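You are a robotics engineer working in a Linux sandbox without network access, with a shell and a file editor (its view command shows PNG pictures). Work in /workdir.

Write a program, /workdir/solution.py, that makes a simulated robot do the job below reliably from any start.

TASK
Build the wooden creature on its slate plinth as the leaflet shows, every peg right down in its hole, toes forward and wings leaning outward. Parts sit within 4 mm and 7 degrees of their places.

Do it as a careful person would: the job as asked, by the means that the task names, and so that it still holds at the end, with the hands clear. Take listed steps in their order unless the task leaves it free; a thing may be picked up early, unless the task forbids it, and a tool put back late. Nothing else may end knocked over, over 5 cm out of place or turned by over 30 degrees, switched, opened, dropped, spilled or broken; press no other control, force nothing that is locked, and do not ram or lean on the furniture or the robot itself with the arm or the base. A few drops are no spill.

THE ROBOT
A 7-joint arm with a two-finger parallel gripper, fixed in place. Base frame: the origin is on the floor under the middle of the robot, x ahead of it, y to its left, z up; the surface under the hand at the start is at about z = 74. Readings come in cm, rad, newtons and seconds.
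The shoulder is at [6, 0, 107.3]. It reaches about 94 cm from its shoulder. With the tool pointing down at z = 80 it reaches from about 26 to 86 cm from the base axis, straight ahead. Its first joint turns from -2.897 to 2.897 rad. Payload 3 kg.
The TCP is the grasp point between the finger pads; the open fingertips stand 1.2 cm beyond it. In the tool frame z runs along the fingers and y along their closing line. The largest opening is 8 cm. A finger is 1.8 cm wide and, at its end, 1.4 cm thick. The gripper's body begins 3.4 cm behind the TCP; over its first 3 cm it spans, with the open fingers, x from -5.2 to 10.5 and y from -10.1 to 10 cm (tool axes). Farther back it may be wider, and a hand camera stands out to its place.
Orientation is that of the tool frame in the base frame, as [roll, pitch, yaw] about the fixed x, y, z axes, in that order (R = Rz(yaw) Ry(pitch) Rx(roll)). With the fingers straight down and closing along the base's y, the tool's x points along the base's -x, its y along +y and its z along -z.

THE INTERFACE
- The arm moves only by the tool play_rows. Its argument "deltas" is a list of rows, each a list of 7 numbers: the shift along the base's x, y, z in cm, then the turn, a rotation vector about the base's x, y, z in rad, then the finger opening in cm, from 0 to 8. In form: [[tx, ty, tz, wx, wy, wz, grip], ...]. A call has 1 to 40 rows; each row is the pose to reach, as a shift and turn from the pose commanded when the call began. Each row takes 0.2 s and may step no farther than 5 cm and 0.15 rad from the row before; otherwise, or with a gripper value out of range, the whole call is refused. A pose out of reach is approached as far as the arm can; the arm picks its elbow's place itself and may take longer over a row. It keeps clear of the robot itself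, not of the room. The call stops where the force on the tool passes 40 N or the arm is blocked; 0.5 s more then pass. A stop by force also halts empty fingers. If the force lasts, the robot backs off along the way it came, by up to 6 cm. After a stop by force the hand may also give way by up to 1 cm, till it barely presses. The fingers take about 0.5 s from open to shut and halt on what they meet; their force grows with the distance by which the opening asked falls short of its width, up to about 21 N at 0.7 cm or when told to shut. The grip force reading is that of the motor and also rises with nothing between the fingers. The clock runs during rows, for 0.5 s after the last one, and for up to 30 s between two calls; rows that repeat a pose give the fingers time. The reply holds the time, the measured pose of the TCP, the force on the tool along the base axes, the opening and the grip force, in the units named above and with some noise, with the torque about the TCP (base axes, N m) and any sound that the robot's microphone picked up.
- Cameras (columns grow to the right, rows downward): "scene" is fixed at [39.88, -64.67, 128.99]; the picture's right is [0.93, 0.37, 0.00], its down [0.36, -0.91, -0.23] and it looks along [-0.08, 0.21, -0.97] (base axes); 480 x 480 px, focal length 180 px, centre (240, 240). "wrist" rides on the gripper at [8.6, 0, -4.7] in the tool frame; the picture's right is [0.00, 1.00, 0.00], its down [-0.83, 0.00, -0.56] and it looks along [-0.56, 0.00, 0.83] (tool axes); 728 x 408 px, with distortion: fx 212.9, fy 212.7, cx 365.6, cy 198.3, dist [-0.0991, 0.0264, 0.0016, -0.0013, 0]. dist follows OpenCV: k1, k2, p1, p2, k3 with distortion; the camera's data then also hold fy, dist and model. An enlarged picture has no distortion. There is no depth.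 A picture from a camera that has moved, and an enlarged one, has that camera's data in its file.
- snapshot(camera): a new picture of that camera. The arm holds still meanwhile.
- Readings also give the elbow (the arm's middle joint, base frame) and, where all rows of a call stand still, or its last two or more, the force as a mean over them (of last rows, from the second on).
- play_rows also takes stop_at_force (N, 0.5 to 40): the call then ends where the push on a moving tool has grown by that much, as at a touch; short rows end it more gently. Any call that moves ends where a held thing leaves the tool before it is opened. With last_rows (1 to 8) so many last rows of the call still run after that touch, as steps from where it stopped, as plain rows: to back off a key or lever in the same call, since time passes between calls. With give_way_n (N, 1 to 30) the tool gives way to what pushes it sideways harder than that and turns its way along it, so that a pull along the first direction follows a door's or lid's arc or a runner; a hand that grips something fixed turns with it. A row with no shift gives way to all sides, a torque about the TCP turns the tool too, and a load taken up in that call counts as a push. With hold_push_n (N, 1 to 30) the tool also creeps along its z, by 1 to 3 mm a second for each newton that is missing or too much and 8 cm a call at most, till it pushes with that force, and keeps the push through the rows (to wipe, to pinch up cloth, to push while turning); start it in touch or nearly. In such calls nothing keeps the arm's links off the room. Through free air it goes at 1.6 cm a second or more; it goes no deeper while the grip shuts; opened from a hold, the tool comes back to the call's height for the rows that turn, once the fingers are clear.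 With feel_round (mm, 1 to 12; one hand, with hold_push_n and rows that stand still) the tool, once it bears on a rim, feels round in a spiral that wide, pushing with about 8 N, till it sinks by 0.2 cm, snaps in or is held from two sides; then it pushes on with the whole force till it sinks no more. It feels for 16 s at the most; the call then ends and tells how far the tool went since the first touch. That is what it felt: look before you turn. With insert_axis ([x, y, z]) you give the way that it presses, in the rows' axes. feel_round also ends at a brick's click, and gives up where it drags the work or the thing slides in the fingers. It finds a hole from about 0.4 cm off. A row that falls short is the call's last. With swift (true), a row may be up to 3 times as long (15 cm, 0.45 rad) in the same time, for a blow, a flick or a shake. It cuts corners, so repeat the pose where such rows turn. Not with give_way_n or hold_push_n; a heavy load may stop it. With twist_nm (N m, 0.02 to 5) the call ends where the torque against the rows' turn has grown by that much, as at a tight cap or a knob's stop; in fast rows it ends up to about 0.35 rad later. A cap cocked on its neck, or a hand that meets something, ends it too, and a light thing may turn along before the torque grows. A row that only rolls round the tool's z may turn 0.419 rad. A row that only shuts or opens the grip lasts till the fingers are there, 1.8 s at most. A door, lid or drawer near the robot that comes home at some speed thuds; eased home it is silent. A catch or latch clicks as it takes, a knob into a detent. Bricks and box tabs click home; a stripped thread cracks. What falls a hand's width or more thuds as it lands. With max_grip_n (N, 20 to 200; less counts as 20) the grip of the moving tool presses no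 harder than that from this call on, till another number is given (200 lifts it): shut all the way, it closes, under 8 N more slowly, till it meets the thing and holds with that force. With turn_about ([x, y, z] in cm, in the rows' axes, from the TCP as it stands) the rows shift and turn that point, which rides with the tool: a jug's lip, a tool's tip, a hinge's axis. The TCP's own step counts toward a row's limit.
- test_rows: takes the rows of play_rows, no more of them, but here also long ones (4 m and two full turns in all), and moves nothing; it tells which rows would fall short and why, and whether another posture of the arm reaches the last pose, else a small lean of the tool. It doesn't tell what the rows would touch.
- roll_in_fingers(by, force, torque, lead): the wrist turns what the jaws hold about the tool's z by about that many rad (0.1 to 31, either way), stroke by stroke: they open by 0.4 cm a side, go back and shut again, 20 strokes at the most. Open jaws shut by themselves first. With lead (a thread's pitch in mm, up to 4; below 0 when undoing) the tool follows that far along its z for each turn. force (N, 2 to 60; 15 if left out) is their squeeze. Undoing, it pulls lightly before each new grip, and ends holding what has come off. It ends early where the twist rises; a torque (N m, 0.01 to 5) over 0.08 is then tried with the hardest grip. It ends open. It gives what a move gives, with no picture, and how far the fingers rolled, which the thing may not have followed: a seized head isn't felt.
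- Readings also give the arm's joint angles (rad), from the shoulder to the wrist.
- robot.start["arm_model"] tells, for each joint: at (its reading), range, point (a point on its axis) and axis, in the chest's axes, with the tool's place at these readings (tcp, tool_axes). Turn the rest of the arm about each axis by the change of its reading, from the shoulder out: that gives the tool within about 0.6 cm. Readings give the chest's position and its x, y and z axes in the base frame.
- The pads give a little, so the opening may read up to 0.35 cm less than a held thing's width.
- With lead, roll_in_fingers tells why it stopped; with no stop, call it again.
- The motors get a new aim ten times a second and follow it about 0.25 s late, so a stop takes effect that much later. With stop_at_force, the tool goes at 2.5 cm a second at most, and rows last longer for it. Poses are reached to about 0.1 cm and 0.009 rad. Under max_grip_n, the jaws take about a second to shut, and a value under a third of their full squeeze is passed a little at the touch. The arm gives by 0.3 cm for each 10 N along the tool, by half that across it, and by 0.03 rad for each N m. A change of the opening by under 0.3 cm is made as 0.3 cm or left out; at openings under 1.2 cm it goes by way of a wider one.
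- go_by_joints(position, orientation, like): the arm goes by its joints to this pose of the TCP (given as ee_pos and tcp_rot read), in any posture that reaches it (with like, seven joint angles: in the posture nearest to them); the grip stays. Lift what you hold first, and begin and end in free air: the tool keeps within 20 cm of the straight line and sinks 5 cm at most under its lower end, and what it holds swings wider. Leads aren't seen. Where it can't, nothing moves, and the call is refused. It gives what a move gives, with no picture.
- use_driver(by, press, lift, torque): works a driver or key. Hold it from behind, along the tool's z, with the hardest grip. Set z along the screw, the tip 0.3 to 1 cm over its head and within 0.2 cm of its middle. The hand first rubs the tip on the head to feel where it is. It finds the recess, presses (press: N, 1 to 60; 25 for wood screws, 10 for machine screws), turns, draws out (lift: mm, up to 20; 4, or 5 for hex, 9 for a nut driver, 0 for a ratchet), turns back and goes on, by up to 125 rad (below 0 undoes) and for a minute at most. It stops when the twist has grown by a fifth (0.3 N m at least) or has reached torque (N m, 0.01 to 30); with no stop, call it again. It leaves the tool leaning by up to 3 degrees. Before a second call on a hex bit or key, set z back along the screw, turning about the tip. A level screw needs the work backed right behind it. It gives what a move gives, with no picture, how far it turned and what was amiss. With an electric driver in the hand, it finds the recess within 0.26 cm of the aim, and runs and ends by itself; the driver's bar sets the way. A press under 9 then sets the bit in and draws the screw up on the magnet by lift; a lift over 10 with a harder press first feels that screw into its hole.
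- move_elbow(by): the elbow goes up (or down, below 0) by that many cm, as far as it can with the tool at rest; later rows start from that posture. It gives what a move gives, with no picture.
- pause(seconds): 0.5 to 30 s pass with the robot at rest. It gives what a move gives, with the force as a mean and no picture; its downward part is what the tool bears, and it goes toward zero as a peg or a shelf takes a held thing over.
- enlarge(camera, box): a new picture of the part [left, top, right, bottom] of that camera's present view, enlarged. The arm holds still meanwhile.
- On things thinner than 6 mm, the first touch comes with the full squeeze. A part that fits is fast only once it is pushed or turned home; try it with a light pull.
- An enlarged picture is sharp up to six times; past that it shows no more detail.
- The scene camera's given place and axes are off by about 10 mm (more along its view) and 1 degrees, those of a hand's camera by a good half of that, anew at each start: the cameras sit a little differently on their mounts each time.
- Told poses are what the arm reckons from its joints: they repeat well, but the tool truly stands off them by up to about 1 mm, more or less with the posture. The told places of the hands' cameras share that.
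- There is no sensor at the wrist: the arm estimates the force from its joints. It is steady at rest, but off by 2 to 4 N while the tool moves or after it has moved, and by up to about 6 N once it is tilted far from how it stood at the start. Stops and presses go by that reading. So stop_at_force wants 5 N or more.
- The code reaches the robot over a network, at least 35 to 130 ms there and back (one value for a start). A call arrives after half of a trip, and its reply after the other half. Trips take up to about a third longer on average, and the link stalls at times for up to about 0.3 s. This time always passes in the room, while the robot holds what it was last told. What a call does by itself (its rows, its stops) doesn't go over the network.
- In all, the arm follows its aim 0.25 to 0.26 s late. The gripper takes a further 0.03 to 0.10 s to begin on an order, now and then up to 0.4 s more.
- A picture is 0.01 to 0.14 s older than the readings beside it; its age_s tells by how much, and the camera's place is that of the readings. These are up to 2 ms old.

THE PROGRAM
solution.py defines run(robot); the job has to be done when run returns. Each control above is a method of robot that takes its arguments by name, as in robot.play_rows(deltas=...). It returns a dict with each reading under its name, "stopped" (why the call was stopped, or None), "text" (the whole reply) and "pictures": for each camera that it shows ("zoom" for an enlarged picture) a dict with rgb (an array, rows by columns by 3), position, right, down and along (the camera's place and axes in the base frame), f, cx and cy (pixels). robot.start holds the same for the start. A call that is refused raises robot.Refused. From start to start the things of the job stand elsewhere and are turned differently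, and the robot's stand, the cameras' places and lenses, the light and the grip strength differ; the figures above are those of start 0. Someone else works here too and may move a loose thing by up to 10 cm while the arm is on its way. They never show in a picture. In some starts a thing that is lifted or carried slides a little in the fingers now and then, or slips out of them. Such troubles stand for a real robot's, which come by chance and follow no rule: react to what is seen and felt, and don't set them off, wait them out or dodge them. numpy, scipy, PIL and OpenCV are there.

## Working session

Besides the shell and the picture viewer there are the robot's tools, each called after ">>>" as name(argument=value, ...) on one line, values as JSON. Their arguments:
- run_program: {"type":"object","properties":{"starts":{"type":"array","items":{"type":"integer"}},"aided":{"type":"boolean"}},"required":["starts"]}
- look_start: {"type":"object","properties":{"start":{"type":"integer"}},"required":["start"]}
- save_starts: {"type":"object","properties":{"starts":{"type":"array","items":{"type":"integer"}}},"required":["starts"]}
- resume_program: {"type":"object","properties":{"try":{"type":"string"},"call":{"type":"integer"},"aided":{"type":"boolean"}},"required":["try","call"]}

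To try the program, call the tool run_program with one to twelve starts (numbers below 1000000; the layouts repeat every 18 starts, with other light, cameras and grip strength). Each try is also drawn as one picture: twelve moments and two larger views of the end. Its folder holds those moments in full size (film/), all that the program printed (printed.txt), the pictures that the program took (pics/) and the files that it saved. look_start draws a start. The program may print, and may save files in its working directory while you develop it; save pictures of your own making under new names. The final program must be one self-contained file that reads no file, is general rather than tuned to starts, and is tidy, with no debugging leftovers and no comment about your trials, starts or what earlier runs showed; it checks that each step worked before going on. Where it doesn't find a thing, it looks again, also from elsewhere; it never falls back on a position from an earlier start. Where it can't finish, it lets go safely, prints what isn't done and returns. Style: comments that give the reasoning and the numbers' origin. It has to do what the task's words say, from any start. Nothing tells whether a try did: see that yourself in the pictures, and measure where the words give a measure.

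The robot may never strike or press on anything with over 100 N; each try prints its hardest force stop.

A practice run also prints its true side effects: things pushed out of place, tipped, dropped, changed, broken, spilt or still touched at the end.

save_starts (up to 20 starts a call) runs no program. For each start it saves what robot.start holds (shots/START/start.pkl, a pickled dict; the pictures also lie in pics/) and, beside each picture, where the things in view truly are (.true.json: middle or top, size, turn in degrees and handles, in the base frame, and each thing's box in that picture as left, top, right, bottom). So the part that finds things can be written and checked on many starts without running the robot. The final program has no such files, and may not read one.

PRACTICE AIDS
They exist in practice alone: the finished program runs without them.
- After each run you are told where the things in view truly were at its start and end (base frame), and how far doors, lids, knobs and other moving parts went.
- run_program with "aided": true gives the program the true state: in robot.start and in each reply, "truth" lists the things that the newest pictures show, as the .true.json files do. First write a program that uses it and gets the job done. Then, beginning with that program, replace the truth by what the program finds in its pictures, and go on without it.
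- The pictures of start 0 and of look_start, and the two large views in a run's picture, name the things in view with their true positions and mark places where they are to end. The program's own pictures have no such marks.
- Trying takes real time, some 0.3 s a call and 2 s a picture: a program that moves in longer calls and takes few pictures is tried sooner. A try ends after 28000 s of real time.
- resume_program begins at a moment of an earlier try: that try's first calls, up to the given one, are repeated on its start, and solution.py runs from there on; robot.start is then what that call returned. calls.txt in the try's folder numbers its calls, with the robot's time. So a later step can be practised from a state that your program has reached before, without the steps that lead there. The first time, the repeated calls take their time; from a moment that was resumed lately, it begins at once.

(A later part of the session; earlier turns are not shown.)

```bash
cd /workdir; cat dev/src/50_arm.py dev/src/70_routes.py
```

```text
# ---------------------------------------------------------------------------- moving the arm

DOWN = np.diag([-1.0, 1.0, -1.0])       # fingers down; the wrist camera is on the robot's side and looks outward


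def radial(point):
    return np.arctan2(point[1], point[0] - Kinematics.SHOULDER[0])


def glide(A, B, extra=0):
    """The straight way between two poses, as a function of its share; extra adds full turns of the wrist."""
    swing = turn_onto(A[:3, 2], B[:3, 2])
    roll = turn_vector(A[:3, :3].T @ swing.T @ B[:3, :3])[2]
    roll -= 2 * np.pi * np.sign(roll) * extra
    swing = turn_vector(swing)

    def way(t):
        return pose(A[:3, 3] + t * (B[:3, 3] - A[:3, 3]), turn(t * swing) @ A[:3, :3] @ turn(t * roll * EZ))
    way.length, way.angle = apart(A, B)[0], np.hypot(np.linalg.norm(swing), roll)
    return way


def chain(poses):
    return [glide(A, B) for A, B in zip(poses, poses[1:])]


def stepped(ways, length, angle, eased=False):
    """Poses along the ways, no farther apart than length and angle."""
    poses = []
    for way in ways:
        n = int(np.ceil(max(way.length / length, way.angle / angle) * (1.25 if eased else 1)))
        t = np.arange(1, n + 1) / max(n, 1)
        poses += map(way, t - np.sin(2 * np.pi * t) / (8 * np.pi) if eased else t)
        poses += [way(1)] * (eased and n > 0)       # the arm lags, so it would cut the corner without this
    return poses


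class Arm:
    def __init__(self, robot):
        self.robot, self.kinematics = robot, Kinematics(robot.start)
        self.grip = min(robot.start["opening"], 8)
        self.load = None        # what is held: a Thing whose pose is in the tool frame
        self.note(robot.start)

    def note(self, reply):
        self.T = pose(reply["ee_pos"], Rotation.from_euler("xyz", reply["tcp_rot"]).as_matrix())
        self.q, self.force = np.array(reply["joint angles"]), np.array(reply["wrist_force"])
        self.opening, self.stopped = reply["opening"], reply["stopped"]

    def rows(self, poses):
        """Rows count from the measured pose, so that each call makes up for what the last fell short by."""
        return [[*map(float, P[:3, 3] - self.T[:3, 3]), *map(float, turn_vector(P[:3, :3] @ self.T[:3, :3].T)),
                 float(self.grip)] for P in poses]

    def play(self, poses, **options):
        """Goes through the poses; tells whether it got to the end without a stop."""
        while poses:
            count = next((k for k, P in enumerate(poses) if k == 40 or apart(P, self.T)[1] > 2.8), len(poses))
            self.note(self.robot.play_rows(deltas=self.rows(poses[:count]), **options))
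            if self.stopped or apart(self.T, poses[count - 1])[0] > 1:
                return False
            poses = poses[count:]
        return True

    def move(self, T, step=2.0, **options):
        return self.play(stepped([glide(self.T, T)], step, 0.1) or [T], **options)

    def settle(self, T, point=(0, 0, 0)):
        """Brings a point of the tool to where T puts it. The joints stick within about 0.5 mm of their aim."""
        force = self.force
        for _ in range(4):
            miss = carry(T, point) - carry(self.T, point)
            if np.linalg.norm(self.force - force) > 5:      # something is in the way
                return
            if apart(self.T, T)[1] > 0.012:
                self.move(T)
            elif np.linalg.norm(miss) > 0.04:
                self.move(shifted(self.T, 0.75 * miss))

        self.grip = np.clip(opening, 0, 8)
        self.play([self.T] * 2)

    def room(self, poses, heights):
        room = heights.gripper_room(poses, self.opening if self.load else max(self.grip, self.opening))
        if self.load:
            room = np.minimum(room, heights.room(poses, carry(self.load.T, self.load.shape.skin(0.4))))
        return room

    def follow(self, q, ways):
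        """The postures that the arm will pass through on the ways; None if it gets stuck."""
        postures = [q]
        for P in stepped(ways, 4, 0.25):
            (q,), (there,) = self.kinematics.solve(P[None], q[None], 6)
            if not there:
                return None
            postures.append(q)
        return np.array(postures)

    def passable(self, ways, heights):
        postures = self.follow(self.q, ways)
        return postures is not None and np.isfinite(self.kinematics.strain(postures, heights).max())

    def plan_way(self, goal, heights, then, extra):
        """Up, across and down, no higher than needed. Gives a cost, the three ways, and whether to raise the elbow."""
        start, kinematics = self.T, self.kinematics
        ends = np.clip(self.room([start, goal], heights).min(), 0.5, 1.5)
        hanging = np.vstack([HAND.corners, FINGER.corners] + [carry(load.T, load.shape.corners) for load in [self.load] if load])
        onward = chain([goal, *then])
        for rise in (0, 2, 4, 6, 8, 10, 13, 16, 19, 22, 26, 30):
            z = min(start[2, 3], goal[2, 3]) + rise
            corners = [shifted(T, EZ * max(0, z - T[2, 3])) for T in (start, goal)]
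            ways = [glide(start, corners[0]), glide(*corners, extra), glide(corners[1], goal)]
            # A long way leads above all loose parts (7 cm), for one may have been moved since it was seen.
            if ways[1].length > 15 and min(carry(T, hanging)[:, 2].min() for T in corners) < MAT + 7.5:
                continue
            if self.room([corners[0]] + stepped(ways[1:2], 1.5, 0.1), heights).min() < (1.5 if rise else ends):
                continue
            up = self.follow(self.q, ways[:1])
            across = None if up is None or ways[1].angle > 5.8 else self.follow(up[-1], ways[1:2])
            if across is None:
                return None
            if not np.isfinite(kinematics.strain(across, heights).max()):
                continue
            # The elbow drifts aside as the arm moves about. Raised, it is where the planning takes it to be.
            (raised,), (fine,) = kinematics.solve(corners[1][None], across[-1:], 16, elbow_up=True)
            options = []
            for q, effort in [(across[-1], 0.3 * abs(raised[2] - across[-1, 2])), (raised, 0.06)][:1 + fine]:
                down = self.follow(q, ways[2:] + onward)
                if down is not None:
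                    strains = kinematics.strain(np.vstack([(q + across[-1]) / 2, down]), heights)
                    options.append(((strains.max() + strains[-1]) / 2 + effort + 0.2 * ways[1].angle, ways, q is raised))
            return min(options, key=lambda option: option[0], default=None)
        return None

    def in_reach(self, poses):
        """The robot's own verdict."""
        poses = poses[::-1][::len(poses) // 38 + 1][::-1]
        return not poses or "fall short" not in self.robot.test_rows(deltas=self.rows(poses))["text"]

    def run_along(self, ways, onward=()):
        if not self.in_reach(stepped([*ways, *onward], 8, 0.4)):
            return False
        if not self.play(stepped(ways, 3.0 if self.load else 4.5, 0.14, eased=True)):
            raise Trouble(f"the arm was stopped on its way ({self.stopped})")
        return True

    def go_by_rows(self, goal, heights, then=()):
        """Tries the wrist's turn both ways round; then are poses that have to be in reach afterwards."""
        options = []
        for extra in (0, 1):
            if not options or options[0][0] > 1.5:
                options += filter(None, [self.plan_way(goal, heights, then, extra)])
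        cost, ways, raise_elbow = min(options, key=lambda option: option[0], default=(np.inf, None, None))
        if not np.isfinite(cost):
            return False
        onward = chain([goal, *then])
        if not raise_elbow:
            return self.run_along(ways, onward)
        if not self.run_along(ways[:2]):
            return False
        before = self.q, self.T  # DEV
        self.note(self.robot.move_elbow(by=30))
        log("    elbow", np.round([before[0][2], self.q[2], self.kinematics.solve(self.T[None], before[0][None], 16, True)[0][0, 2]], 2), np.round(apart(before[1], self.T), 2), self.stopped or "")  # DEV
        return self.passable(ways[2:] + onward, heights) and self.run_along(ways[2:], onward)

    def way_out(self, T, q, heights):
        """Small steps from a cramped or far-flung pose to one high above the things, with the fingers down.

        Of all ways to go on, the ten most promising are kept. Gives the poses, and the posture at their end.
        """
        def steps(T, room):
            inward, upright = -level(radial(T[:3, 3])), turn_vector(turn_onto(T[:3, 2], -EZ))
            aside, upright = np.cross(EZ, inward), turn(upright * 0.12 / max(np.linalg.norm(upright), 0.12))
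            # While the fingers are still among things, there is but one safe way.
            ways = (EZ, -T[:3, 2], inward, inward + EZ, aside, -aside, 0 * EZ) if room else [EZ if self.load else -T[:3, 2]]
            return [pose(T[:3, 3] + 2 * unit(way), R @ T[:3, :3]) for R in (np.eye(3), upright) for way in ways]

        paths, postures, rooms, seen = [[T]], q[None], self.room([T], heights), set()
        for _ in range(60):
            parent, poses = map(np.array, zip(*[(k, step) for k, path in enumerate(paths) for step in steps(path[-1], rooms[k])]))
            postures, there = self.kinematics.solve(poses, postures[parent], 6)
            rooms, before = self.room(poses, heights), rooms[parent]
            left = (np.maximum(110 - poses[:, 2, 3], 0) + 10 * np.maximum(np.arccos(np.clip(-poses[:, 2, 2], -1, 1)) - 0.6, 0)
                    + np.maximum(np.linalg.norm(poses[:, :2, 3] - Kinematics.SHOULDER[:2], axis=1) - 60, 0))
            costs = left + 2 * self.kinematics.strain(postures, heights) + 4 * np.maximum(1.5 - rooms, 0)
            kept = []
            for k in np.argsort(costs):
                place = tuple(np.round(poses[k, :3, 2:] * (15, 1)).ravel())
                if there[k] and costs[k] < np.inf and rooms[k] >= min(before[k], 0.5) and place not in seen and len(kept) < 10:
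                    kept.append(k)
                    seen.add(place)
            if not kept:
                break
            paths, postures, rooms = [paths[parent[k]] + [poses[k]] for k in kept], postures[kept], rooms[kept]
            if left[kept[0]] == 0:
                return paths[0], postures[0]
        raise Trouble("the arm finds no way")

    def go_up(self, heights):
        if not self.play(self.way_out(self.T, self.q, heights)[0]):
            raise Trouble(f"the arm was stopped on its way up ({self.stopped})")

    def travel(self, goal, heights, then=()):
        """Goes to the goal, if need be by way of a place high above the things and a change of posture there."""
        if self.go_by_rows(goal, heights, then):
            return
        log("    by way out")  # DEV
        way, posture = self.way_out(goal, self.kinematics.reach([goal], heights)[0][0], heights)
        self.go_up(heights)
        if self.go_by_rows(goal, heights, then):
            return
        aloft, *way = way[::-1]
        if not self.go_by_rows(aloft, heights, [*way, *then]):
            log("    by joints")  # DEV
            try:        # this may stray 20 cm sideways and 5 cm down
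                self.note(self.robot.go_by_joints(position=aloft[:3, 3].tolist(), like=posture.tolist(),
                                                  orientation=Rotation.from_matrix(aloft[:3, :3]).as_euler("xyz").tolist()))
            except self.robot.Refused as refusal:
                raise Trouble("the arm can't change its posture") from refusal
            if self.stopped or not self.passable(chain([aloft, *way, *then]), heights):
                raise Trouble(f"the arm did not get there ({self.stopped or 'no way on'})")
        if not self.play(way):
            raise Trouble(f"the arm was stopped on its way ({self.stopped})")

    def blockers(self):
        return [Thing(PALM, self.T)] + [Thing(FINGER, self.T @ F) for F in finger_poses(self.opening)]


class Camera:
    """The wrist camera, with its true mount and its colour balance."""

    def __init__(self, arm):
        self.arm, self.lens = arm, arm.robot.start["pictures"]["wrist"]
        self.told = inverse(arm.T) @ View(self.lens).told
        self.mount, self.grey = np.eye(4), np.full(3, 130.0)

    def shoot(self, target, field):
        """An enlarged picture of field cm to all sides of the target."""
        lens, (height, width) = self.lens, self.lens["rgb"].shape[:2]
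        x, y, depth = carry(inverse(self.arm.T @ self.told @ self.mount), target)
        off = np.array([x, y]) / depth
        off *= 1 + lens["dist"][0] * (off @ off) + lens["dist"][1] * (off @ off) ** 2
        half = np.clip(lens["f"] * field / depth, height / 12, height / 2) * np.array([width / height, 1])
        centre = np.clip(lens["f"] * off + (lens["cx"], lens["cy"]), half, (width, height) - half)
        reply = self.arm.robot.enlarge(camera="wrist", box=np.r_[centre - half, centre + half].round(1).tolist())
        return View(reply["pictures"]["zoom"], self.mount, self.grey, self.arm.blockers())

    def stand(self, target, sight, distance, R):
        """The tool's pose, turned as R, from which the camera sees the target along sight."""
        return pose(target - distance * sight - R @ (self.told @ self.mount)[:3, 3], R)

    def look(self, target, sight, distance, field, heights, turns=None):
        """Sees the target along sight, with as little turning as may be; None if it can't be done."""
        if turns is None:
            turns = [self.arm.T[:3, :3]] + [turn((radial(target) + yaw) * EZ) @ turn(pitch * EY) @ DOWN
                                            for yaw in np.arange(-3, 5) * np.pi / 4 for pitch in (0, -0.35, 0.35)]
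        seen = [sight @ R @ self.told[:3, :3] for R in turns]
        # The fingers fill the lower third of the picture.
        stands = [self.stand(target, sight, distance + more, R) for R, (x, y, z) in zip(turns, seen)
                  if abs(x) < 0.8 * z and -0.62 * z < y < 0.05 * z for more in (0, 4)]
        stands = [T for T, room in zip(stands, self.arm.room(stands, heights) if stands else ()) if room >= 1.5]
        if not stands:
            return None
        costs = self.arm.kinematics.reach(stands, heights)[1] + [
            0.8 * apart(T, self.arm.T)[1] + 0.1 * np.linalg.norm((T @ self.told)[:3, 3] - target) for T in stands]
        for k in np.argsort(costs)[:3]:
            try:
                if np.isfinite(costs[k]):
                    self.arm.travel(stands[k], heights)
                    return self.shoot(target, field)
            except Trouble:
                pass
        return None


def slanting(azimuth, tilt):
    """A line of sight that leans from straight down toward the azimuth."""
    return np.sin(tilt) * level(azimuth) - np.cos(tilt) * EZ




# ---------------------------------------------------------------------------- how a part gets to its seat

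class Router:
    """Plans the moves of parts for the workshop as it stands."""

    def __init__(self, shop):
        self.shop, self.kinematics = shop, shop.arm.kinematics
        self.failed = []        # shapes, the grasps on them that have not worked, and whether the fingers got there

    def start(self, thing, heights, grasps=None):
        """The part where it is. A grasp costs more for each one like it that has failed."""
        here = Station(thing.shape, thing.T, heights, self.kinematics, grasps=grasps)
        for shape, on_part, touched in self.failed:
            if shape is thing.shape:
                off = inverse(thing.T @ on_part) @ here.tools
                same_pinch = (np.linalg.norm(off[:, :3, 3], axis=1) < 1.2) & (np.abs(off[:, 1, 1]) > 0.96)
                same_attitude = (off[:, 1, 1] > 0.96) & (off[:, 2, 2] > 0.96)
                here.costs += 0.7 * touched * same_pinch + 0.7 * same_attitude
        return here

    def rough_start(self, thing, heights):
        grasps = rough_grasps(thing, heights)
        return grasps and self.start(thing, heights, grasps)

    def ease(self, thing, heights):
        """The cost of the best grasp of any kind on a part where it is."""
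        starts = filter(None, (self.start(thing, heights), self.rough_start(thing, heights)))
        return min((here.costs + here.grasps.costs).min() for here in starts)

    def holders(self, thing, heights):
        """The part in each free holder of its kind, either way round."""
        shape, taken = thing.shape, [other.into for other in self.shop.parts if other is not thing]
        turns = {HORN: 1, RUFF: 1, FRONT_LEG: 4}.get(shape, 2)
        others = Heights(self.shop.board, [other for other in self.shop.parts if other is not thing])
        places = [(holder, holder.T @ pose(R=turn(2 * np.pi * k / turns * EZ))) for holder in self.shop.holders
                  if shape in holder.takes and holder not in taken for k in range(turns)]
        return [Station(shape, T, heights, self.kinematics, holder) for holder, T in places
                if others.room([T], shape.skin(0.4))[0] >= 0.5]

    def free_spot(self, thing, heights):
        """A place on the bare table, in easy reach, with as much room around it as may be."""
        x, y = np.meshgrid(np.arange(-36, 37.0, 2), np.arange(-18, 30.0, 2))
        spots = carry(self.shop.board, np.c_[x.ravel(), y.ravel(), 0 * x.ravel()])
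        floor, room = self.shop.floor(spots), np.zeros(len(spots))
        for radius in np.arange(1, 15.0):
            rim = spots[:, None] + circle(radius, 0, n=24)
            rise = heights.top(rim, 3) - floor[:, None]
            # Under the part the top has to be level; farther out, things may be as high as the hand's underside.
            free = np.abs(rise) < 0.2 if radius < thing.shape.radius + 1.5 else rise < 0.35 * radius - 1
            room += free.all(1) & (room == radius - 1)
        away = np.abs(np.linalg.norm(spots[:, :2] - Kinematics.SHOULDER[:2], axis=1) - 50)
        best = np.argmax(room - 0.02 * away ** 2 - 0.02 * np.linalg.norm(spots - thing.middle, axis=1)
                         - 99 * ((room < thing.shape.radius + 1) | (floor > MAT)))
        return np.r_[spots[best, :2], floor[best]]

    def laid(self, shape, down, spot, height, heights):
        """The part with its centre of mass so high over a spot, turned each of the eight ways that there is room for."""
        turns = [turn((radial(spot) + yaw) * EZ) @ turn_onto(down, -EZ) for yaw in np.arange(8) * np.pi / 4]
        poses = [pose(spot + height * EZ - R @ shape.centre_of_mass, R) for R in turns]
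        room = heights.room([shifted(T, 0.45 * EZ) for T in poses], shape.skin(0.4))
        return [Station(shape, T, heights, self.kinematics) for T, kept in zip(poses, room) if kept >= 0.5]

    def table(self, thing, heights):
        """The part on a free spot in each of its steady poses, and a wing also on top of the empty holders.

        Up there the fingers get far enough down its thin edges to lean over, as they must to stand it up.
        """
        shape, spot, stations = thing.shape, self.free_spot(thing, heights), []
        downs = shape.rests[:shape.steady]
        if shape in (*WINGS, RED_CREST, ORANGE_CREST, TAIL):        # these can't be turned over
            downs = [min(downs, key=lambda down: thing.T[2, :3] @ down)]
        if shape in WINGS:
            face = unit(EY - (LEAN if shape is LEFT_WING else -LEAN) * EZ) * np.sign(downs[0][1])
            for holder in self.shop.holders:
                if holder.takes[0] in (FRONT_LEG, HIND_LEG, NECK, TAIL):
                    stations += self.laid(shape, face, holder.T[:3, 3], 0.3, heights)
        for down in downs:
            stations += self.laid(shape, down, spot, ((shape.corners - shape.centre_of_mass) @ down).max(), heights)
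        return stations

    def rough_move(self, shape, here, onward, heights, best):
        """The cheapest move by a rough grasp to one of the stops with these onward costs, if it beats the best so far."""
        for stop in sorted(onward, key=onward.get) if here else ():
            rest = onward[stop] + 1.5 * bool(stop.into)     # a peg is harder to set in from a rough grasp
            before = here.costs + here.grasps.costs
            before[2.5 + before + rest >= best.cost] = np.inf
            if np.isfinite(before).any():
                there = Station(shape, shifted(stop.T, spare(shape, stop.into) * EZ), heights, self.kinematics,
                                stop.into, here.grasps, before, None if stop.into else 400)
                best = cheapest([best, Move(here, there, rest)])
        return best

    def plan(self, thing, goal, bearer, heights, now=None, holders=True):
        """The first move of the part's cheapest way to the goal.

        With now, the heights as they are, the part is taken early, to wait at a stop until things stand as in heights.
        """
        shape, stops = thing.shape, []
        here, there = self.start(thing, now or heights), Station(shape, goal, heights, self.kinematics, bearer)
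        best, none = Move(here, there, np.inf if now else 0), Move(here, there, np.inf)
        # A move costs 3 at the very least, so stops are worth working out only if the way so far is dear.
        for worth_trying, more in ((6.5, self.holders), (9, self.table)):
            if best.cost <= worth_trying:
                return best
            stops += more(thing, heights)
            onward = costs_onward(stops, there)
            first = {stop: cost for stop, cost in onward.items() if holders or not stop.into}
            best = cheapest([best] + [Move(here, stop, cost) for stop, cost in first.items()])
        lying = [stop for stop in stops if not stop.into]
        if lying and not any(np.isfinite(onward[stop]) for stop in lying):      # only rough grasps lead on from the table
            grasps, upright = rough_grasps(Thing(shape, lying[0].T), heights), {stop: onward[stop] for stop in stops if stop.into}
            for stop in lying if grasps else ():
                first[stop] = self.rough_move(shape, self.start(Thing(shape, stop.T), heights, grasps), upright, heights, none).cost
        return self.rough_move(shape, self.rough_start(thing, now or heights), first, heights, best)

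    def in_the_way_of(self, thing):
        """A loose part whose removal makes the part easier to take, or at least comes nearer to that."""
        shop = self.shop
        near = sorted((other for other in shop.parts if other is not thing and not other.seat
                       and np.linalg.norm(other.middle - thing.middle) < 20), key=lambda o: np.linalg.norm(o.middle - thing.middle))
        def without(some):
            return self.ease(thing, shop.furniture.plus([t for t in (shop.plinth, *shop.parts) if t not in (thing, *some)]))

        now, gone = without([]), near
        best = without(gone)
        if not best < now - 1:
            return None
        for other in near[::-1]:        # put back those that do no harm
            if without([t for t in gone if t is not other]) < min(best + 0.5, now - 1):
                gone = [t for t in gone if t is not other]
        return min(gone, key=lambda other: self.ease(other, shop.heights(without=other)), default=None)

    def stroke(self, thing):
        """The start and end of a shove with the shut fingers that leaves a part easier to take; None if there is none."""
        shape, shop = thing.shape, self.shop
        around, among = shop.heights(without=thing), shop.heights()
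        centre, skin = carry(thing.T, shape.centre_of_mass), carry(thing.T, shape.skin(0.4))
        grid = np.mgrid[-30:31, -30:31].reshape(2, -1).T * 0.3 + centre[:2]
        grid, tools, options = grid[np.linalg.norm(grid[:, None] - skin[:, :2], axis=2).min(1) < 2.7], [], []
        for yaw, tilt, floor in itertools.product(np.arange(8) * np.pi / 4, (0, 0.3, 0.55), np.unique(shop.floor(skin))):
            R = turn(radial(centre) * EZ) @ turn(-tilt * EY) @ turn(yaw * EZ) @ DOWN
            low = min(carry(pose(R=R) @ side, FINGER.corners)[:, 2].min() for side in finger_poses(0))
            tools += [pose((*place, floor + 0.15 - low), R) for place in grid]
        tools = np.array(tools)[among.gripper_room(tools, 0) > 0.1]
        for way in map(level, np.arange(12) * np.pi / 6):
            far = np.cumprod(around.room([shifted(thing.T, s * way + 0.3 * EZ) for s in range(1, 6)], shape.skin(0.4)) > 0).sum()
            # The fingers have to meet the part soon and well below its top, and nothing else on their way.
            starts = tools[among.finger_room(pose(0.9 * way + 0.3 * EZ) @ tools, 0) == 0]
            for s in np.arange(0.5, far + 1, 0.5):
                starts = starts[around.gripper_room(pose(s * way) @ starts, 0) > 0]
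            if far < 2 or not len(starts):
                continue
            # Pushed off its centre, a part turns rather than moves.
            costs = 0.5 * np.abs((starts[:, :3, 3] - centre) @ np.cross(EZ, way)) + 2 * (1 + starts[:, 2, 2])
            ends = pose((far + 0.5) * way) @ starts
            costs += np.maximum(*(self.kinematics.reach(poses, around)[1] for poses in (starts, ends))) / 2
            k, moved = costs.argmin(), shifted(thing.T, far * way)
            if np.isfinite(costs[k]):
                costs += min(self.ease(Thing(shape, moved), around), 8) + 0.1 * far * way @ level(radial(centre))
                options.append((costs[k], starts[k], ends[k]))
        return min(options, key=lambda option: option[0])[1:] if options else None

    def gets_harder(self, thing, now, later):
        """Whether the part is going to lose a good share of its easy grasps."""
        before, after = (np.exp(-Station(thing.shape, thing.T, heights, self.kinematics).costs).sum() for heights in (now, later))
        return after <= 0.6 * before

    def first_of(self, seats, loose):
        """Of the open seats of a step, as (shape, goal, bearer), the number of the one to fill first, and its part."""
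        parts = [thing for thing in loose if any(thing.shape is shape for shape, _, _ in seats)]
        if len(parts) == len(seats) == 1:
            return 0, parts[0]
        heights, starts = self.shop.heights(), {}
        for thing in parts:
            around = self.shop.heights(without=thing)
            stops = self.holders(thing, around) if abs(thing.T[2, 2]) < 0.9 and thing.shape is not HORN else []
            starts[thing] = self.start(thing, around), stops, min(self.ease(thing, around), 10)

        def costs(seat, before):
            shape, goal, bearer = seat
            there = Station(shape, goal, heights.plus([Thing(*other[:2]) for other in before]), self.kinematics, bearer)
            by_table = 10 + 3 * min(there.costs.min(), 20)      # a rough guess, to tell the seats apart
            return {thing: min([Move(here, there).cost, by_table + ease]
                               + [Move(here, stop, rest).cost for stop, rest in costs_onward(stops, there).items()])
                    for thing, (here, stops, ease) in starts.items() if thing.shape is shape}

        options = []
        for k, seat in enumerate(seats):
            second = costs(seats[1 - k], [seat]) if len(seats) == 2 else {}
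            options += [(cost + min([c for other, c in second.items() if other is not thing], default=0), k, thing)
                        for thing, cost in costs(seat, []).items()]
        return min(options, key=lambda option: option[0])[1:]
```

```bash
cd /workdir; cat dev/src/80_handling.py dev/src/90_run.py
```

```text
# ---------------------------------------------------------------------------- taking and setting parts

def offset(T, goal):
    """How far a pose is from a goal, in the goal's axes: shift and turn."""
    D = inverse(goal) @ T
    return D[:3, 3], turn_vector(D[:3, :3])


def show(T, goal): return np.round(offset(T, goal)[0], 2).tolist(), np.round(offset(T, goal)[1], 3).tolist()  # DEV


class Hand:
    """One move of a part: taking it, measuring how it lies in the fingers, and setting it in or down."""

    def __init__(self, shop, thing, move):
        self.shop, self.arm, self.camera, self.thing, self.move = shop, shop.arm, shop.camera, thing, move
        self.shape, self.heights = thing.shape, shop.heights(without=thing)
        self.width, self.touched, self.near_creature = move.width, False, False
        self.spare = 0.0 if move.firm else spare(self.shape, move.into)

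    def holds(self):
        return self.arm.load and self.arm.opening > max(self.width - 0.5, self.width / 2)

    def widest(self, tool, width):
        """The widest useful opening for which there is room beside the part."""
        way = [tool @ pose((0, 0, -back)) for back in (0, 1, 2, 4)]
        narrowest = width + 2 * GAP
        room = min(self.heights.gripper_room(way, narrowest).min(), 0.25)
        return next((opening for opening in np.minimum(width + np.array([1.6, 1.2, 0.9]), 8)
                     if self.heights.gripper_room(way, opening + 0.2).min() >= max(room, 0.05)), narrowest)

    def backed_off(self, tool, opening):
        """The pose along the fingers from which the hand is free to go straight up."""
        way = [tool @ pose((0, 0, -back)) for back in np.arange(1, 12.0)]
        clear = np.cumprod(self.heights.gripper_room(way, opening) > 0) > 0
        room = np.minimum(self.shop.heights().gripper_room(way, opening), 0.5) * clear
        return way[2 + room[2:].argmax()]

    def take(self, views):
        thing, arm, on_part = self.thing, self.arm, self.move.on_part
        tool = thing.T @ on_part
        opening = self.widest(tool, self.width)
        if not self.shop.heights().gripper_room([arm.T], opening)[0]:
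            arm.go_up(self.shop.heights())
        arm.set_grip(opening)
        arm.travel(self.backed_off(tool, opening), self.shop.heights(), [tool])
        view, others = self.camera.shoot(thing.middle, self.shape.radius + 1), self.shop.things(without=thing)
        # Someone may have moved the part while the arm was on its way.
        seen, agree = fit(self.shape, thing.T, [view], others, (0.2, 0.1), (0.1, 0.1, 0.05, 0.02, 0.02, 0.03))
        log("  before grasp", round(agree, 2), show(seen, thing.T))  # DEV
        if in_sight(view, self.shape, thing.T, others) and (agree < 0.4 or apart(seen, thing.T)[0] > 0.4):
            raise Trouble(f"the {self.shape.name} is no longer where it was")
        thing.T = self.shop.refit(thing, [*views, view], others, (0.1,))[1].T
        tool, self.touched = thing.T @ on_part, True
        if not (arm.move(tool @ pose((0, 0, -2)), 0.5, stop_at_force=7) and arm.move(tool, 0.3, stop_at_force=7)):
            # The fingertips may touch the table a little early.
            if apart(arm.T, tool)[0] > 0.2:
                raise Trouble(f"the fingers met something on their way to the {self.shape.name}")
        else:
            arm.settle(tool)
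        log("  at grasp", show(arm.T, tool), arm.force)  # DEV
        held = inverse(arm.T) @ thing.T
        arm.set_grip(0)
        log("  shut", arm.opening, round(self.width, 2), arm.force)  # DEV
        globals().get("GRASPS", []).append((len(globals().get("REC", self).__dict__.get("log", [])), self.shape.name, self.move.dev, held, arm.T, arm.opening, self.width))  # DEV
        if not (-0.45 if self.move.firm else -0.3 * self.width) < arm.opening - self.width < 0.3:
            raise Trouble(f"the fingers did not close on the {self.shape.name} as they should")
        # The pads centre the part and square it up; along them it stays where it was.
        squared = inverse(on_part)
        squared[[0, 2], 3] += (held @ on_part)[[0, 2], 3]
        arm.load, self.width = Thing(self.shape, squared), arm.opening
        up, rise = (thing.T[:3, 2], self.shape.peg_length + 0.8) if thing.into else (EZ, 1.5)
        taken = arm.T
        if not arm.move(shifted(taken, rise * up), 0.3, stop_at_force=12) and self.holds():
            arm.move(taken, 0.3, stop_at_force=25)      # pulling on would drag the board along
            self.let_go()
            raise Trouble(f"the {self.shape.name} did not come up freely")
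        thing.into = None
        self.look()

    def look(self, centre=None, field=0.0):
        """Finds how the part lies in the fingers, and gives the picture.

        Held by broad faces, it can only shift along the pads and turn about the closing line.
        """
        arm, prior = self.arm, self.arm.T @ self.arm.load.T
        if not self.holds():
            raise Trouble(f"the {self.shape.name} slipped out of the fingers")
        view = self.camera.shoot(carry(prior, self.shape.middle) if centre is None else centre, max(self.shape.radius + 1, field))
        others, self.thing.T = self.shop.things(without=self.thing), prior
        if not in_sight(view, self.shape, prior, others):
            log("  in hand: hidden")  # DEV
            return view
        askew = np.array([0, 1, 0, 1, 0, 1]) * (not self.move.firm or self.shape in WINGS and self.width > 1)
        T, agree = fit(self.shape, prior, [view], others, (0.25, 0.15, 0.1),
                       (0.1, 0.04, 0.1, 0.015, 0.025, 0.015) + 0.06 * askew, frame=arm.T)
        log("  in hand", round(agree, 2), show(T @ inverse(prior) @ arm.T, arm.T), arm.opening)  # DEV
        if agree < 0.9:
            # It may have slid. If so, that will have been mostly down or up, for weight and pushes act that way.
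            closing = arm.T[:3, 1]
            aside = unit(np.cross(closing, -EZ))
            down = np.cross(aside, closing)
            frame = pose(arm.T[:3, 3], np.c_[aside, closing, down])
            starts = [shifted(turned_about(prior, turn(angle * closing), arm.T[:3, 3]), x * aside + z * down) for x, z, angle in (
                (0, 0.4, 0), (0, 0.9, 0), (0, -0.5, 0), (0.5, 0.2, 0), (-0.5, 0.2, 0), (0, 0.2, 0.2), (0, 0.2, -0.2))]
            if agree < 0.5:
                starts += [turned_about(prior, turn(angle * axis), arm.T[:3, 3]) for angle in (0.5, -0.5, 0.25, -0.25) for axis in arm.T[:3, :3].T]
            slid = [fit(self.shape, start, [view], others, (0.5, 0.25, 0.15, 0.1),
                        (0.25, 0.05, 0.8, 0.02, 0.1, 0.02) + 0.15 * askew, prior, frame) for start in starts]
            best = max(slid, key=lambda s: s[1])
            log("  slid?", round(best[1], 2), show(best[0] @ inverse(prior) @ frame, frame), "TAKEN" * (best[1] > agree + (0.08 if best[1] > 0.86 else 0.16)))  # DEV
            if best[1] > agree + (0.08 if best[1] > 0.86 else 0.16):
                T, agree = best
        if agree < 0.3:
            raise Trouble(f"the {self.shape.name} is not in the fingers as it should be")
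        arm.load.T, self.thing.T = inverse(arm.T) @ T, T
        return view

    def tool_for(self, T):
        return T @ inverse(self.arm.load.T)

    def aim(self, goal, bearer):
        """Sees the part and the hole in one picture, so that the camera's errors fall out; gives the goal anew."""
        view = self.look(carry(goal, (0, 0, 2)), 5)
        others = self.shop.things(without=bearer)
        if not in_sight(view, bearer.shape, bearer.T, others):
            log("  bearer: hidden")  # DEV
            return goal
        T, agree = fit(bearer.shape, bearer.T, [view], others, (0.25, 0.15, 0.1), (0.1, 0.1, 0.07, 0.005, 0.005, 0.01), frame=self.move.goal)
        log("  bearer", round(agree, 2), show(T @ inverse(bearer.T) @ self.move.goal, self.move.goal))  # DEV
        if agree < 0.3:
            raise Trouble(f"the {bearer.shape.name} is not where it was")
        return T @ inverse(bearer.T) @ self.move.goal

    def set_in(self):
        arm, depth, goal = self.arm, self.shape.peg_length - self.spare, self.move.goal
        up, self.near_creature = goal[:3, 2], not self.move.into.takes

        def height():
            return offset(arm.T @ arm.load.T, goal)[0][2]

        arm.travel(self.tool_for(shifted(goal, (depth + 0.8) * up)), self.heights, [self.tool_for(goal)])
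        for spiral in (3, 5, 5, 9):
            goal = self.aim(goal, self.move.into)
            over = self.tool_for(shifted(goal, (depth + 0.3) * up))
            if arm.move(over, 0.3, stop_at_force=10):
                arm.settle(over, carry(arm.load.T, (0, 0, -self.shape.peg_length)))
                log("  over hole", show(arm.T @ arm.load.T, goal), arm.force)  # DEV
                # It takes some 6 N for a peg's chamfer to lead the arm aside.
                arm.move(shifted(arm.T, -(height() + 0.05) * up), 0.1, stop_at_force=10)
            log("  down", show(arm.T @ arm.load.T, goal), arm.force, (arm.stopped or "")[:30])  # DEV
            if not self.holds():
                raise Trouble(f"the {self.shape.name} slipped out of the fingers")
            if 0.15 < height() < depth + 0.2:       # any higher, and it is not the peg's tip that has touched
                arm.play([arm.T] * 2, hold_push_n=8, feel_round=spiral, insert_axis=(-up).tolist())
                log("  felt", show(arm.T @ arm.load.T, goal), arm.force, (arm.stopped or "")[:300])  # DEV
            self.look()
            log("  seen", show(self.thing.T, goal))  # DEV
            shift = offset(self.thing.T, goal)[0]
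            if shift[2] < 0.4 * depth and np.linalg.norm(shift[:2]) < 0.5:
                self.thing.T, self.thing.into = shifted(self.thing.T, -self.spare * up), self.move.into
                return self.let_go()
            arm.move(shifted(arm.T, max(0.6, depth + 0.8 - height()) * up), 0.3)
            arm.move(self.tool_for(shifted(goal, (depth + 0.8) * up)), 0.3, stop_at_force=10)
        raise Trouble(f"the {self.shape.name} does not go into its hole")

    def set_down(self):
        arm, goal = self.arm, self.move.goal
        arm.travel(self.tool_for(shifted(goal, 1.5 * EZ)), self.heights, [self.tool_for(goal)])
        self.look()
        goal = shifted(goal, -self.spare * EZ)
        arm.move(self.tool_for(shifted(goal, 0.03 * EZ)), 0.15, stop_at_force=5)
        log("  laid", show(arm.T @ arm.load.T, goal), arm.force, (arm.stopped or "")[:30])  # DEV
        self.thing.T = goal
        self.let_go()

    def put_away(self, spot):
        """Lowers the part onto a free spot just as it is held."""
        arm = self.arm
        R = turn((radial(spot) - radial(arm.T[:3, 3])) * EZ) @ turn_onto(arm.T[:3, 2], -EZ) @ arm.T[:3, :3]
        drop = max(1.4, -carry(pose(R=R) @ arm.load.T, self.shape.corners)[:, 2].min())
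        arm.travel(pose(spot + (drop + 3) * EZ, R), self.heights)
        arm.move(pose(spot + drop * EZ, R), 0.2, stop_at_force=5)
        self.thing.T = arm.T @ arm.load.T
        self.let_go()

    def let_go(self):
        arm = self.arm
        opening = self.widest(arm.T, arm.opening + 0.15)
        arm.load = None
        arm.set_grip(opening)
        log("  opened", arm.opening, arm.force)  # DEV
        arm.move(self.backed_off(arm.T, opening), 0.4, stop_at_force=10)


# ---------------------------------------------------------------------------- the job

def log(*a): print(f"[{len(REC.log) if 'REC' in globals() else 0}]", *a, file=LOG, flush=True)  # DEV
LOG = open("log.txt", "w") if "OFFLINE" not in globals() else sys.stdout  # DEV


class Builder:
    def __init__(self, shop):
        self.shop, self.arm, self.router = shop, shop.arm, Router(shop)
        self.hand, self.checked = None, set()

    def open_seats(self):
        """What is left to do, step by step."""
        filled = [thing.seat for thing in self.shop.parts]
        return [left for left in ([seat for seat in step if seat not in filled] for step in STEPS) if left]

    def goal(self, seat):
        """The seat's part, its pose there, and what bears it."""
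        shape, bearer, place = seat
        bearer = next(thing for thing in self.shop.things() if thing.shape is bearer and (thing.seat or bearer is PLINTH))
        return shape, bearer.T @ pose(place), bearer

    def inspect(self, thing):
        """Looks at a loose part closely; gives the views."""
        shop = self.shop
        views, others = shop.close_views(thing.middle, thing.shape.radius + 1.5), shop.things(without=thing)
        shapes = [shape for shape in WINGS if shape in shop.lacking([t for t in shop.parts if t.seat])] if thing.shape in WINGS else [thing.shape]
        # The ruff's outline repeats every 30 degrees, but its square hole does not.
        spins = (0, -1, 1) if thing.shape is RUFF and not thing.into else (0,)
        fits = shop.recognise(shapes, thing.middle, views, others,
                              [Thing(thing.shape, thing.T @ pose(R=turn(k * np.pi / 6 * EZ)), thing.into) for k in spins])
        log("inspect", thing.shape.name, len(views), [(t.shape.name, round(float(s), 2)) for s, t in fits])  # DEV
        if not fits or fits[0][0] < 0.5:
            shop.parts.remove(thing)
            raise Trouble(f"the {thing.shape.name} is not where it was")
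        seen = shop.refit(fits[0][1], views, others, (0.15, 0.1))[1]
        log("  moved by", show(seen.T, thing.T), seen.middle.round(2))  # DEV
        if seen.shape is not thing.shape:       # from afar the wings may be taken for one another
            shop.parts = [other for other in shop.parts if other.shape is not seen.shape]
        thing.shape, thing.T, thing.into = seen.shape, seen.T, seen.into
        return views

    def check_seat(self, thing, seat):
        """Measures how a part sits, with the hand away; it counts as built in if it is right down."""
        shop, goal = self.shop, self.goal(seat)[1]
        if thing.shape is HORN:
            goal = pose(goal[:3, 3], turn_onto(thing.T[:3, 2], goal[:3, 2]) @ thing.T[:3, :3])
        views = shop.close_views(carry(goal, thing.shape.middle), max(thing.shape.radius + 1, 4))
        thing.T, agree = max((fit(thing.shape, start, views, shop.things(without=thing), (0.4, 0.25, 0.15, 0.1),
                                  (0.3, 0.3, 0.6, 0.1, 0.1, 0.1), frame=start) for start in (goal, thing.T)), key=lambda f: f[1])
        log("SEAT", thing.shape.name, len(views), round(agree, 2), show(thing.T, goal))  # DEV
        shift, lean = offset(thing.T, goal)
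        thing.seat = seat if agree > 0.4 and shift[2] < 0.2 and np.linalg.norm(lean[:2]) < 0.1 else None

    def move(self, thing, views, move):
        log("MOVE", thing.shape.name, move.dev)  # DEV
        if not np.isfinite(move.cost):
            raise Trouble(f"there is no way to take the {thing.shape.name} to its seat")
        self.hand = Hand(self.shop, thing, move)
        self.hand.take(views)
        self.hand.set_in() if move.into else self.hand.set_down()
        self.hand = None

    def shove(self, thing, start, end):
        log("SHOVE", thing.shape.name, start[:3, 3].round(1), end[:3, 3].round(1))  # DEV
        arm = self.arm
        arm.set_grip(0)
        arm.travel(shifted(start, 2.5 * EZ), self.shop.heights(), [start, end])
        if arm.move(start, 0.3, stop_at_force=6):
            arm.move(end, 0.4, stop_at_force=10)
        log("  shoved", show(arm.T, end), arm.force, arm.stopped)  # DEV
        gone = (arm.T[:3, 3] - start[:3, 3]) * (1, 1, 0)
        thing.T = shifted(thing.T, 0.8 * gone)
        arm.play(stepped(chain([arm.T, shifted(arm.T, -0.1 * gone), shifted(arm.T, 4 * EZ - 0.1 * gone)]), 0.5, 0.1))

    def install(self, thing, seat):
        """Takes the part to its seat, in as many moves as it needs."""
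        shoves = 0
        for _ in range(10):
            views = self.inspect(thing)
            shape, goal, bearer = self.goal(seat)
            if thing.shape is not shape:
                return
            move = self.router.plan(thing, goal, bearer, self.shop.heights(without=thing))
            other = self.router.in_the_way_of(thing) if move.risk > 4 else None
            if other:
                log("in the way of", shape.name, move.dev, "is", other.shape.name)  # DEV
                self.set_aside(other, holders=False)
                continue
            # A shove takes the place of a very poor grasp, but one that doesn't help is not repeated for ever.
            stroke = self.router.stroke(thing) if move.risk > 5 + 2 * shoves and not thing.into else None
            if stroke:
                shoves += 1
                self.shove(thing, *stroke)
                continue
            self.move(thing, views, move)
            if thing.into is bearer:
                return self.check_seat(thing, seat)

    def foresee(self, thing):
        """A loose part's goal, what is to bear it, and the heights as they will be by its turn."""
        creature, standing = {PLINTH: self.shop.plinth}, []
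        for step in STEPS:
            for shape, bearer, place in step:
                if shape is thing.shape:
                    earlier = [built for built, its_step in standing if its_step is not step]
                    return creature[bearer].T @ pose(place), creature[bearer], self.shop.heights(without=thing).plus(earlier)
                creature[shape] = Thing(shape, creature[bearer].T @ pose(place))
                standing.append((creature[shape], step))

    def set_aside(self, thing, holders=True):
        """Moves a part to a holder or a free spot from which it can be taken when its turn comes."""
        views = self.inspect(thing)
        self.move(thing, views, self.router.plan(thing, *self.foresee(thing), self.shop.heights(without=thing), holders))

    def make_way(self, thing):
        """Sets a part aside now if the creature would later keep the arm from it."""
        (goal, bearer, later), now = self.foresee(thing), self.shop.heights(without=thing)
        if self.router.gets_harder(thing, now, later):
            waiting, early = (self.router.plan(thing, goal, bearer, later, heights).cost for heights in (None, now))
            log("make way?", thing.shape.name, round(waiting, 1), round(early, 1))  # DEV
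            if early < waiting - 0.5:
                self.set_aside(thing)

    def free_hand(self):
        """Puts down what the fingers still hold and withdraws them."""
        arm, hand = self.arm, self.hand
        self.router.failed.append((hand.shape, hand.move.on_part, hand.touched))
        if hand.holds():
            arm.move(shifted(arm.T, 2.6 * EZ), 0.3, stop_at_force=20)
            hand.put_away(self.router.free_spot(hand.thing, hand.heights))
        else:
            if arm.load:    # it has fallen, so it is to be looked for below
                hand.thing.T, arm.load = pose((*arm.T[:2, 3], MAT)), None
            if arm.grip == 0:
                arm.set_grip(arm.opening + 1)
            arm.move(arm.T @ pose((0, 0, -3)), 0.4, stop_at_force=15)
        self.hand = None

    def review(self):
        """Looks the creature over from the top down. A part that bears nothing and no longer sits right is to be redone."""
        shop = self.shop
        built = sorted((thing for thing in shop.parts if thing.seat), key=lambda thing: -KIT.index(thing.shape))
        views = shop.close_views(np.mean([thing.middle for thing in built], 0), 11) if built else []
        for thing in built:
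            if not any(other.seat and thing.shape in (other.seat[1], *UNDER.get(other.shape, ())) for other in built):
                T, agree = fit(thing.shape, thing.T, views, shop.things(without=thing), (0.25, 0.15), (0.2, 0.2, 0.2, 0.03, 0.03, 0.03))
                log("review", thing.shape.name, round(agree, 2), show(T, thing.T))  # DEV
                if agree < 0.5 or apart(T, thing.T)[0] > 0.2:
                    self.check_seat(thing, thing.seat)

    def next_job(self):
        """The next part to handle and its seat; no seat if it is only to be checked for lying in the way."""
        shop, seats = self.shop, self.open_seats()[0]
        if any(shape in shop.lacking(shop.parts) for shape, _, _ in seats):
            shop.search()
        loose = [thing for thing in shop.parts if not thing.seat]
        for thing in loose:
            if thing not in self.checked and all(thing.shape is not seat[0] for seat in seats):
                return thing, None
        due = [thing for thing in loose if any(thing.shape is seat[0] for seat in seats)]
        if not due:
            raise Trouble(f"the {seats[0][0].name} is not to be found")
        k, thing = self.router.first_of([self.goal(seat) for seat in seats], due)
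        return thing, seats[k]

    def build(self):
        """Works until all is built and reviewed. After a setback, it frees the hand and looks around anew."""
        shop, setbacks, upset, thing = self.shop, 0, False, None
        while setbacks < 25:
            try:
                if not shop.calibrated:
                    shop.find_plinth()
                elif upset:
                    near_creature = self.hand and self.hand.near_creature
                    if self.hand:
                        self.free_hand()
                    if near_creature:
                        shop.follow_plinth()
                        self.review()
                    shop.search(thing and thing.middle)
                upset, thing = False, None
                snapshot(self)  # DEV
                if not self.open_seats():
                    self.review()
                    if not self.open_seats():
                        return
                thing, seat = self.next_job()
                if seat:
                    self.install(thing, seat)
                    setbacks += not thing.seat
                else:
                    self.checked.add(thing)
                    self.make_way(thing)
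            except (Trouble, self.arm.robot.Refused) as trouble:
                log("TROUBLE", trouble)  # DEV
                print("Setback:", trouble)
                setbacks, upset = setbacks + 1, True
                if setbacks > 9: return  # DEV

    def withdraw(self):
        """Lets go of what is still held, low over whatever is below, and takes the hand up and away."""
        arm = self.arm
        if self.hand and self.hand.holds():
            try:
                self.free_hand()
            except (Trouble, arm.robot.Refused):
                arm.move(pose((*arm.T[:2, 3], TABLE), arm.T[:3, :3]), 0.5, stop_at_force=6)
                self.hand.let_go()
        arm.load = None
        if self.shop.calibrated:
            arm.go_up(self.shop.heights())


def snapshot(b): "REC" in globals() and REC.snapshot(b)  # DEV
def run(robot):
    builder = Builder(Workshop(robot))
    builder.build()
    try:
        builder.withdraw()
    except (Trouble, robot.Refused) as trouble:
        print("The hand could not be withdrawn:", trouble)
    left = [seat[0].name for step in builder.open_seats() for seat in step]
    print(f"Not built in: {', '.join(left)}." if left else "The creature is built.")
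```

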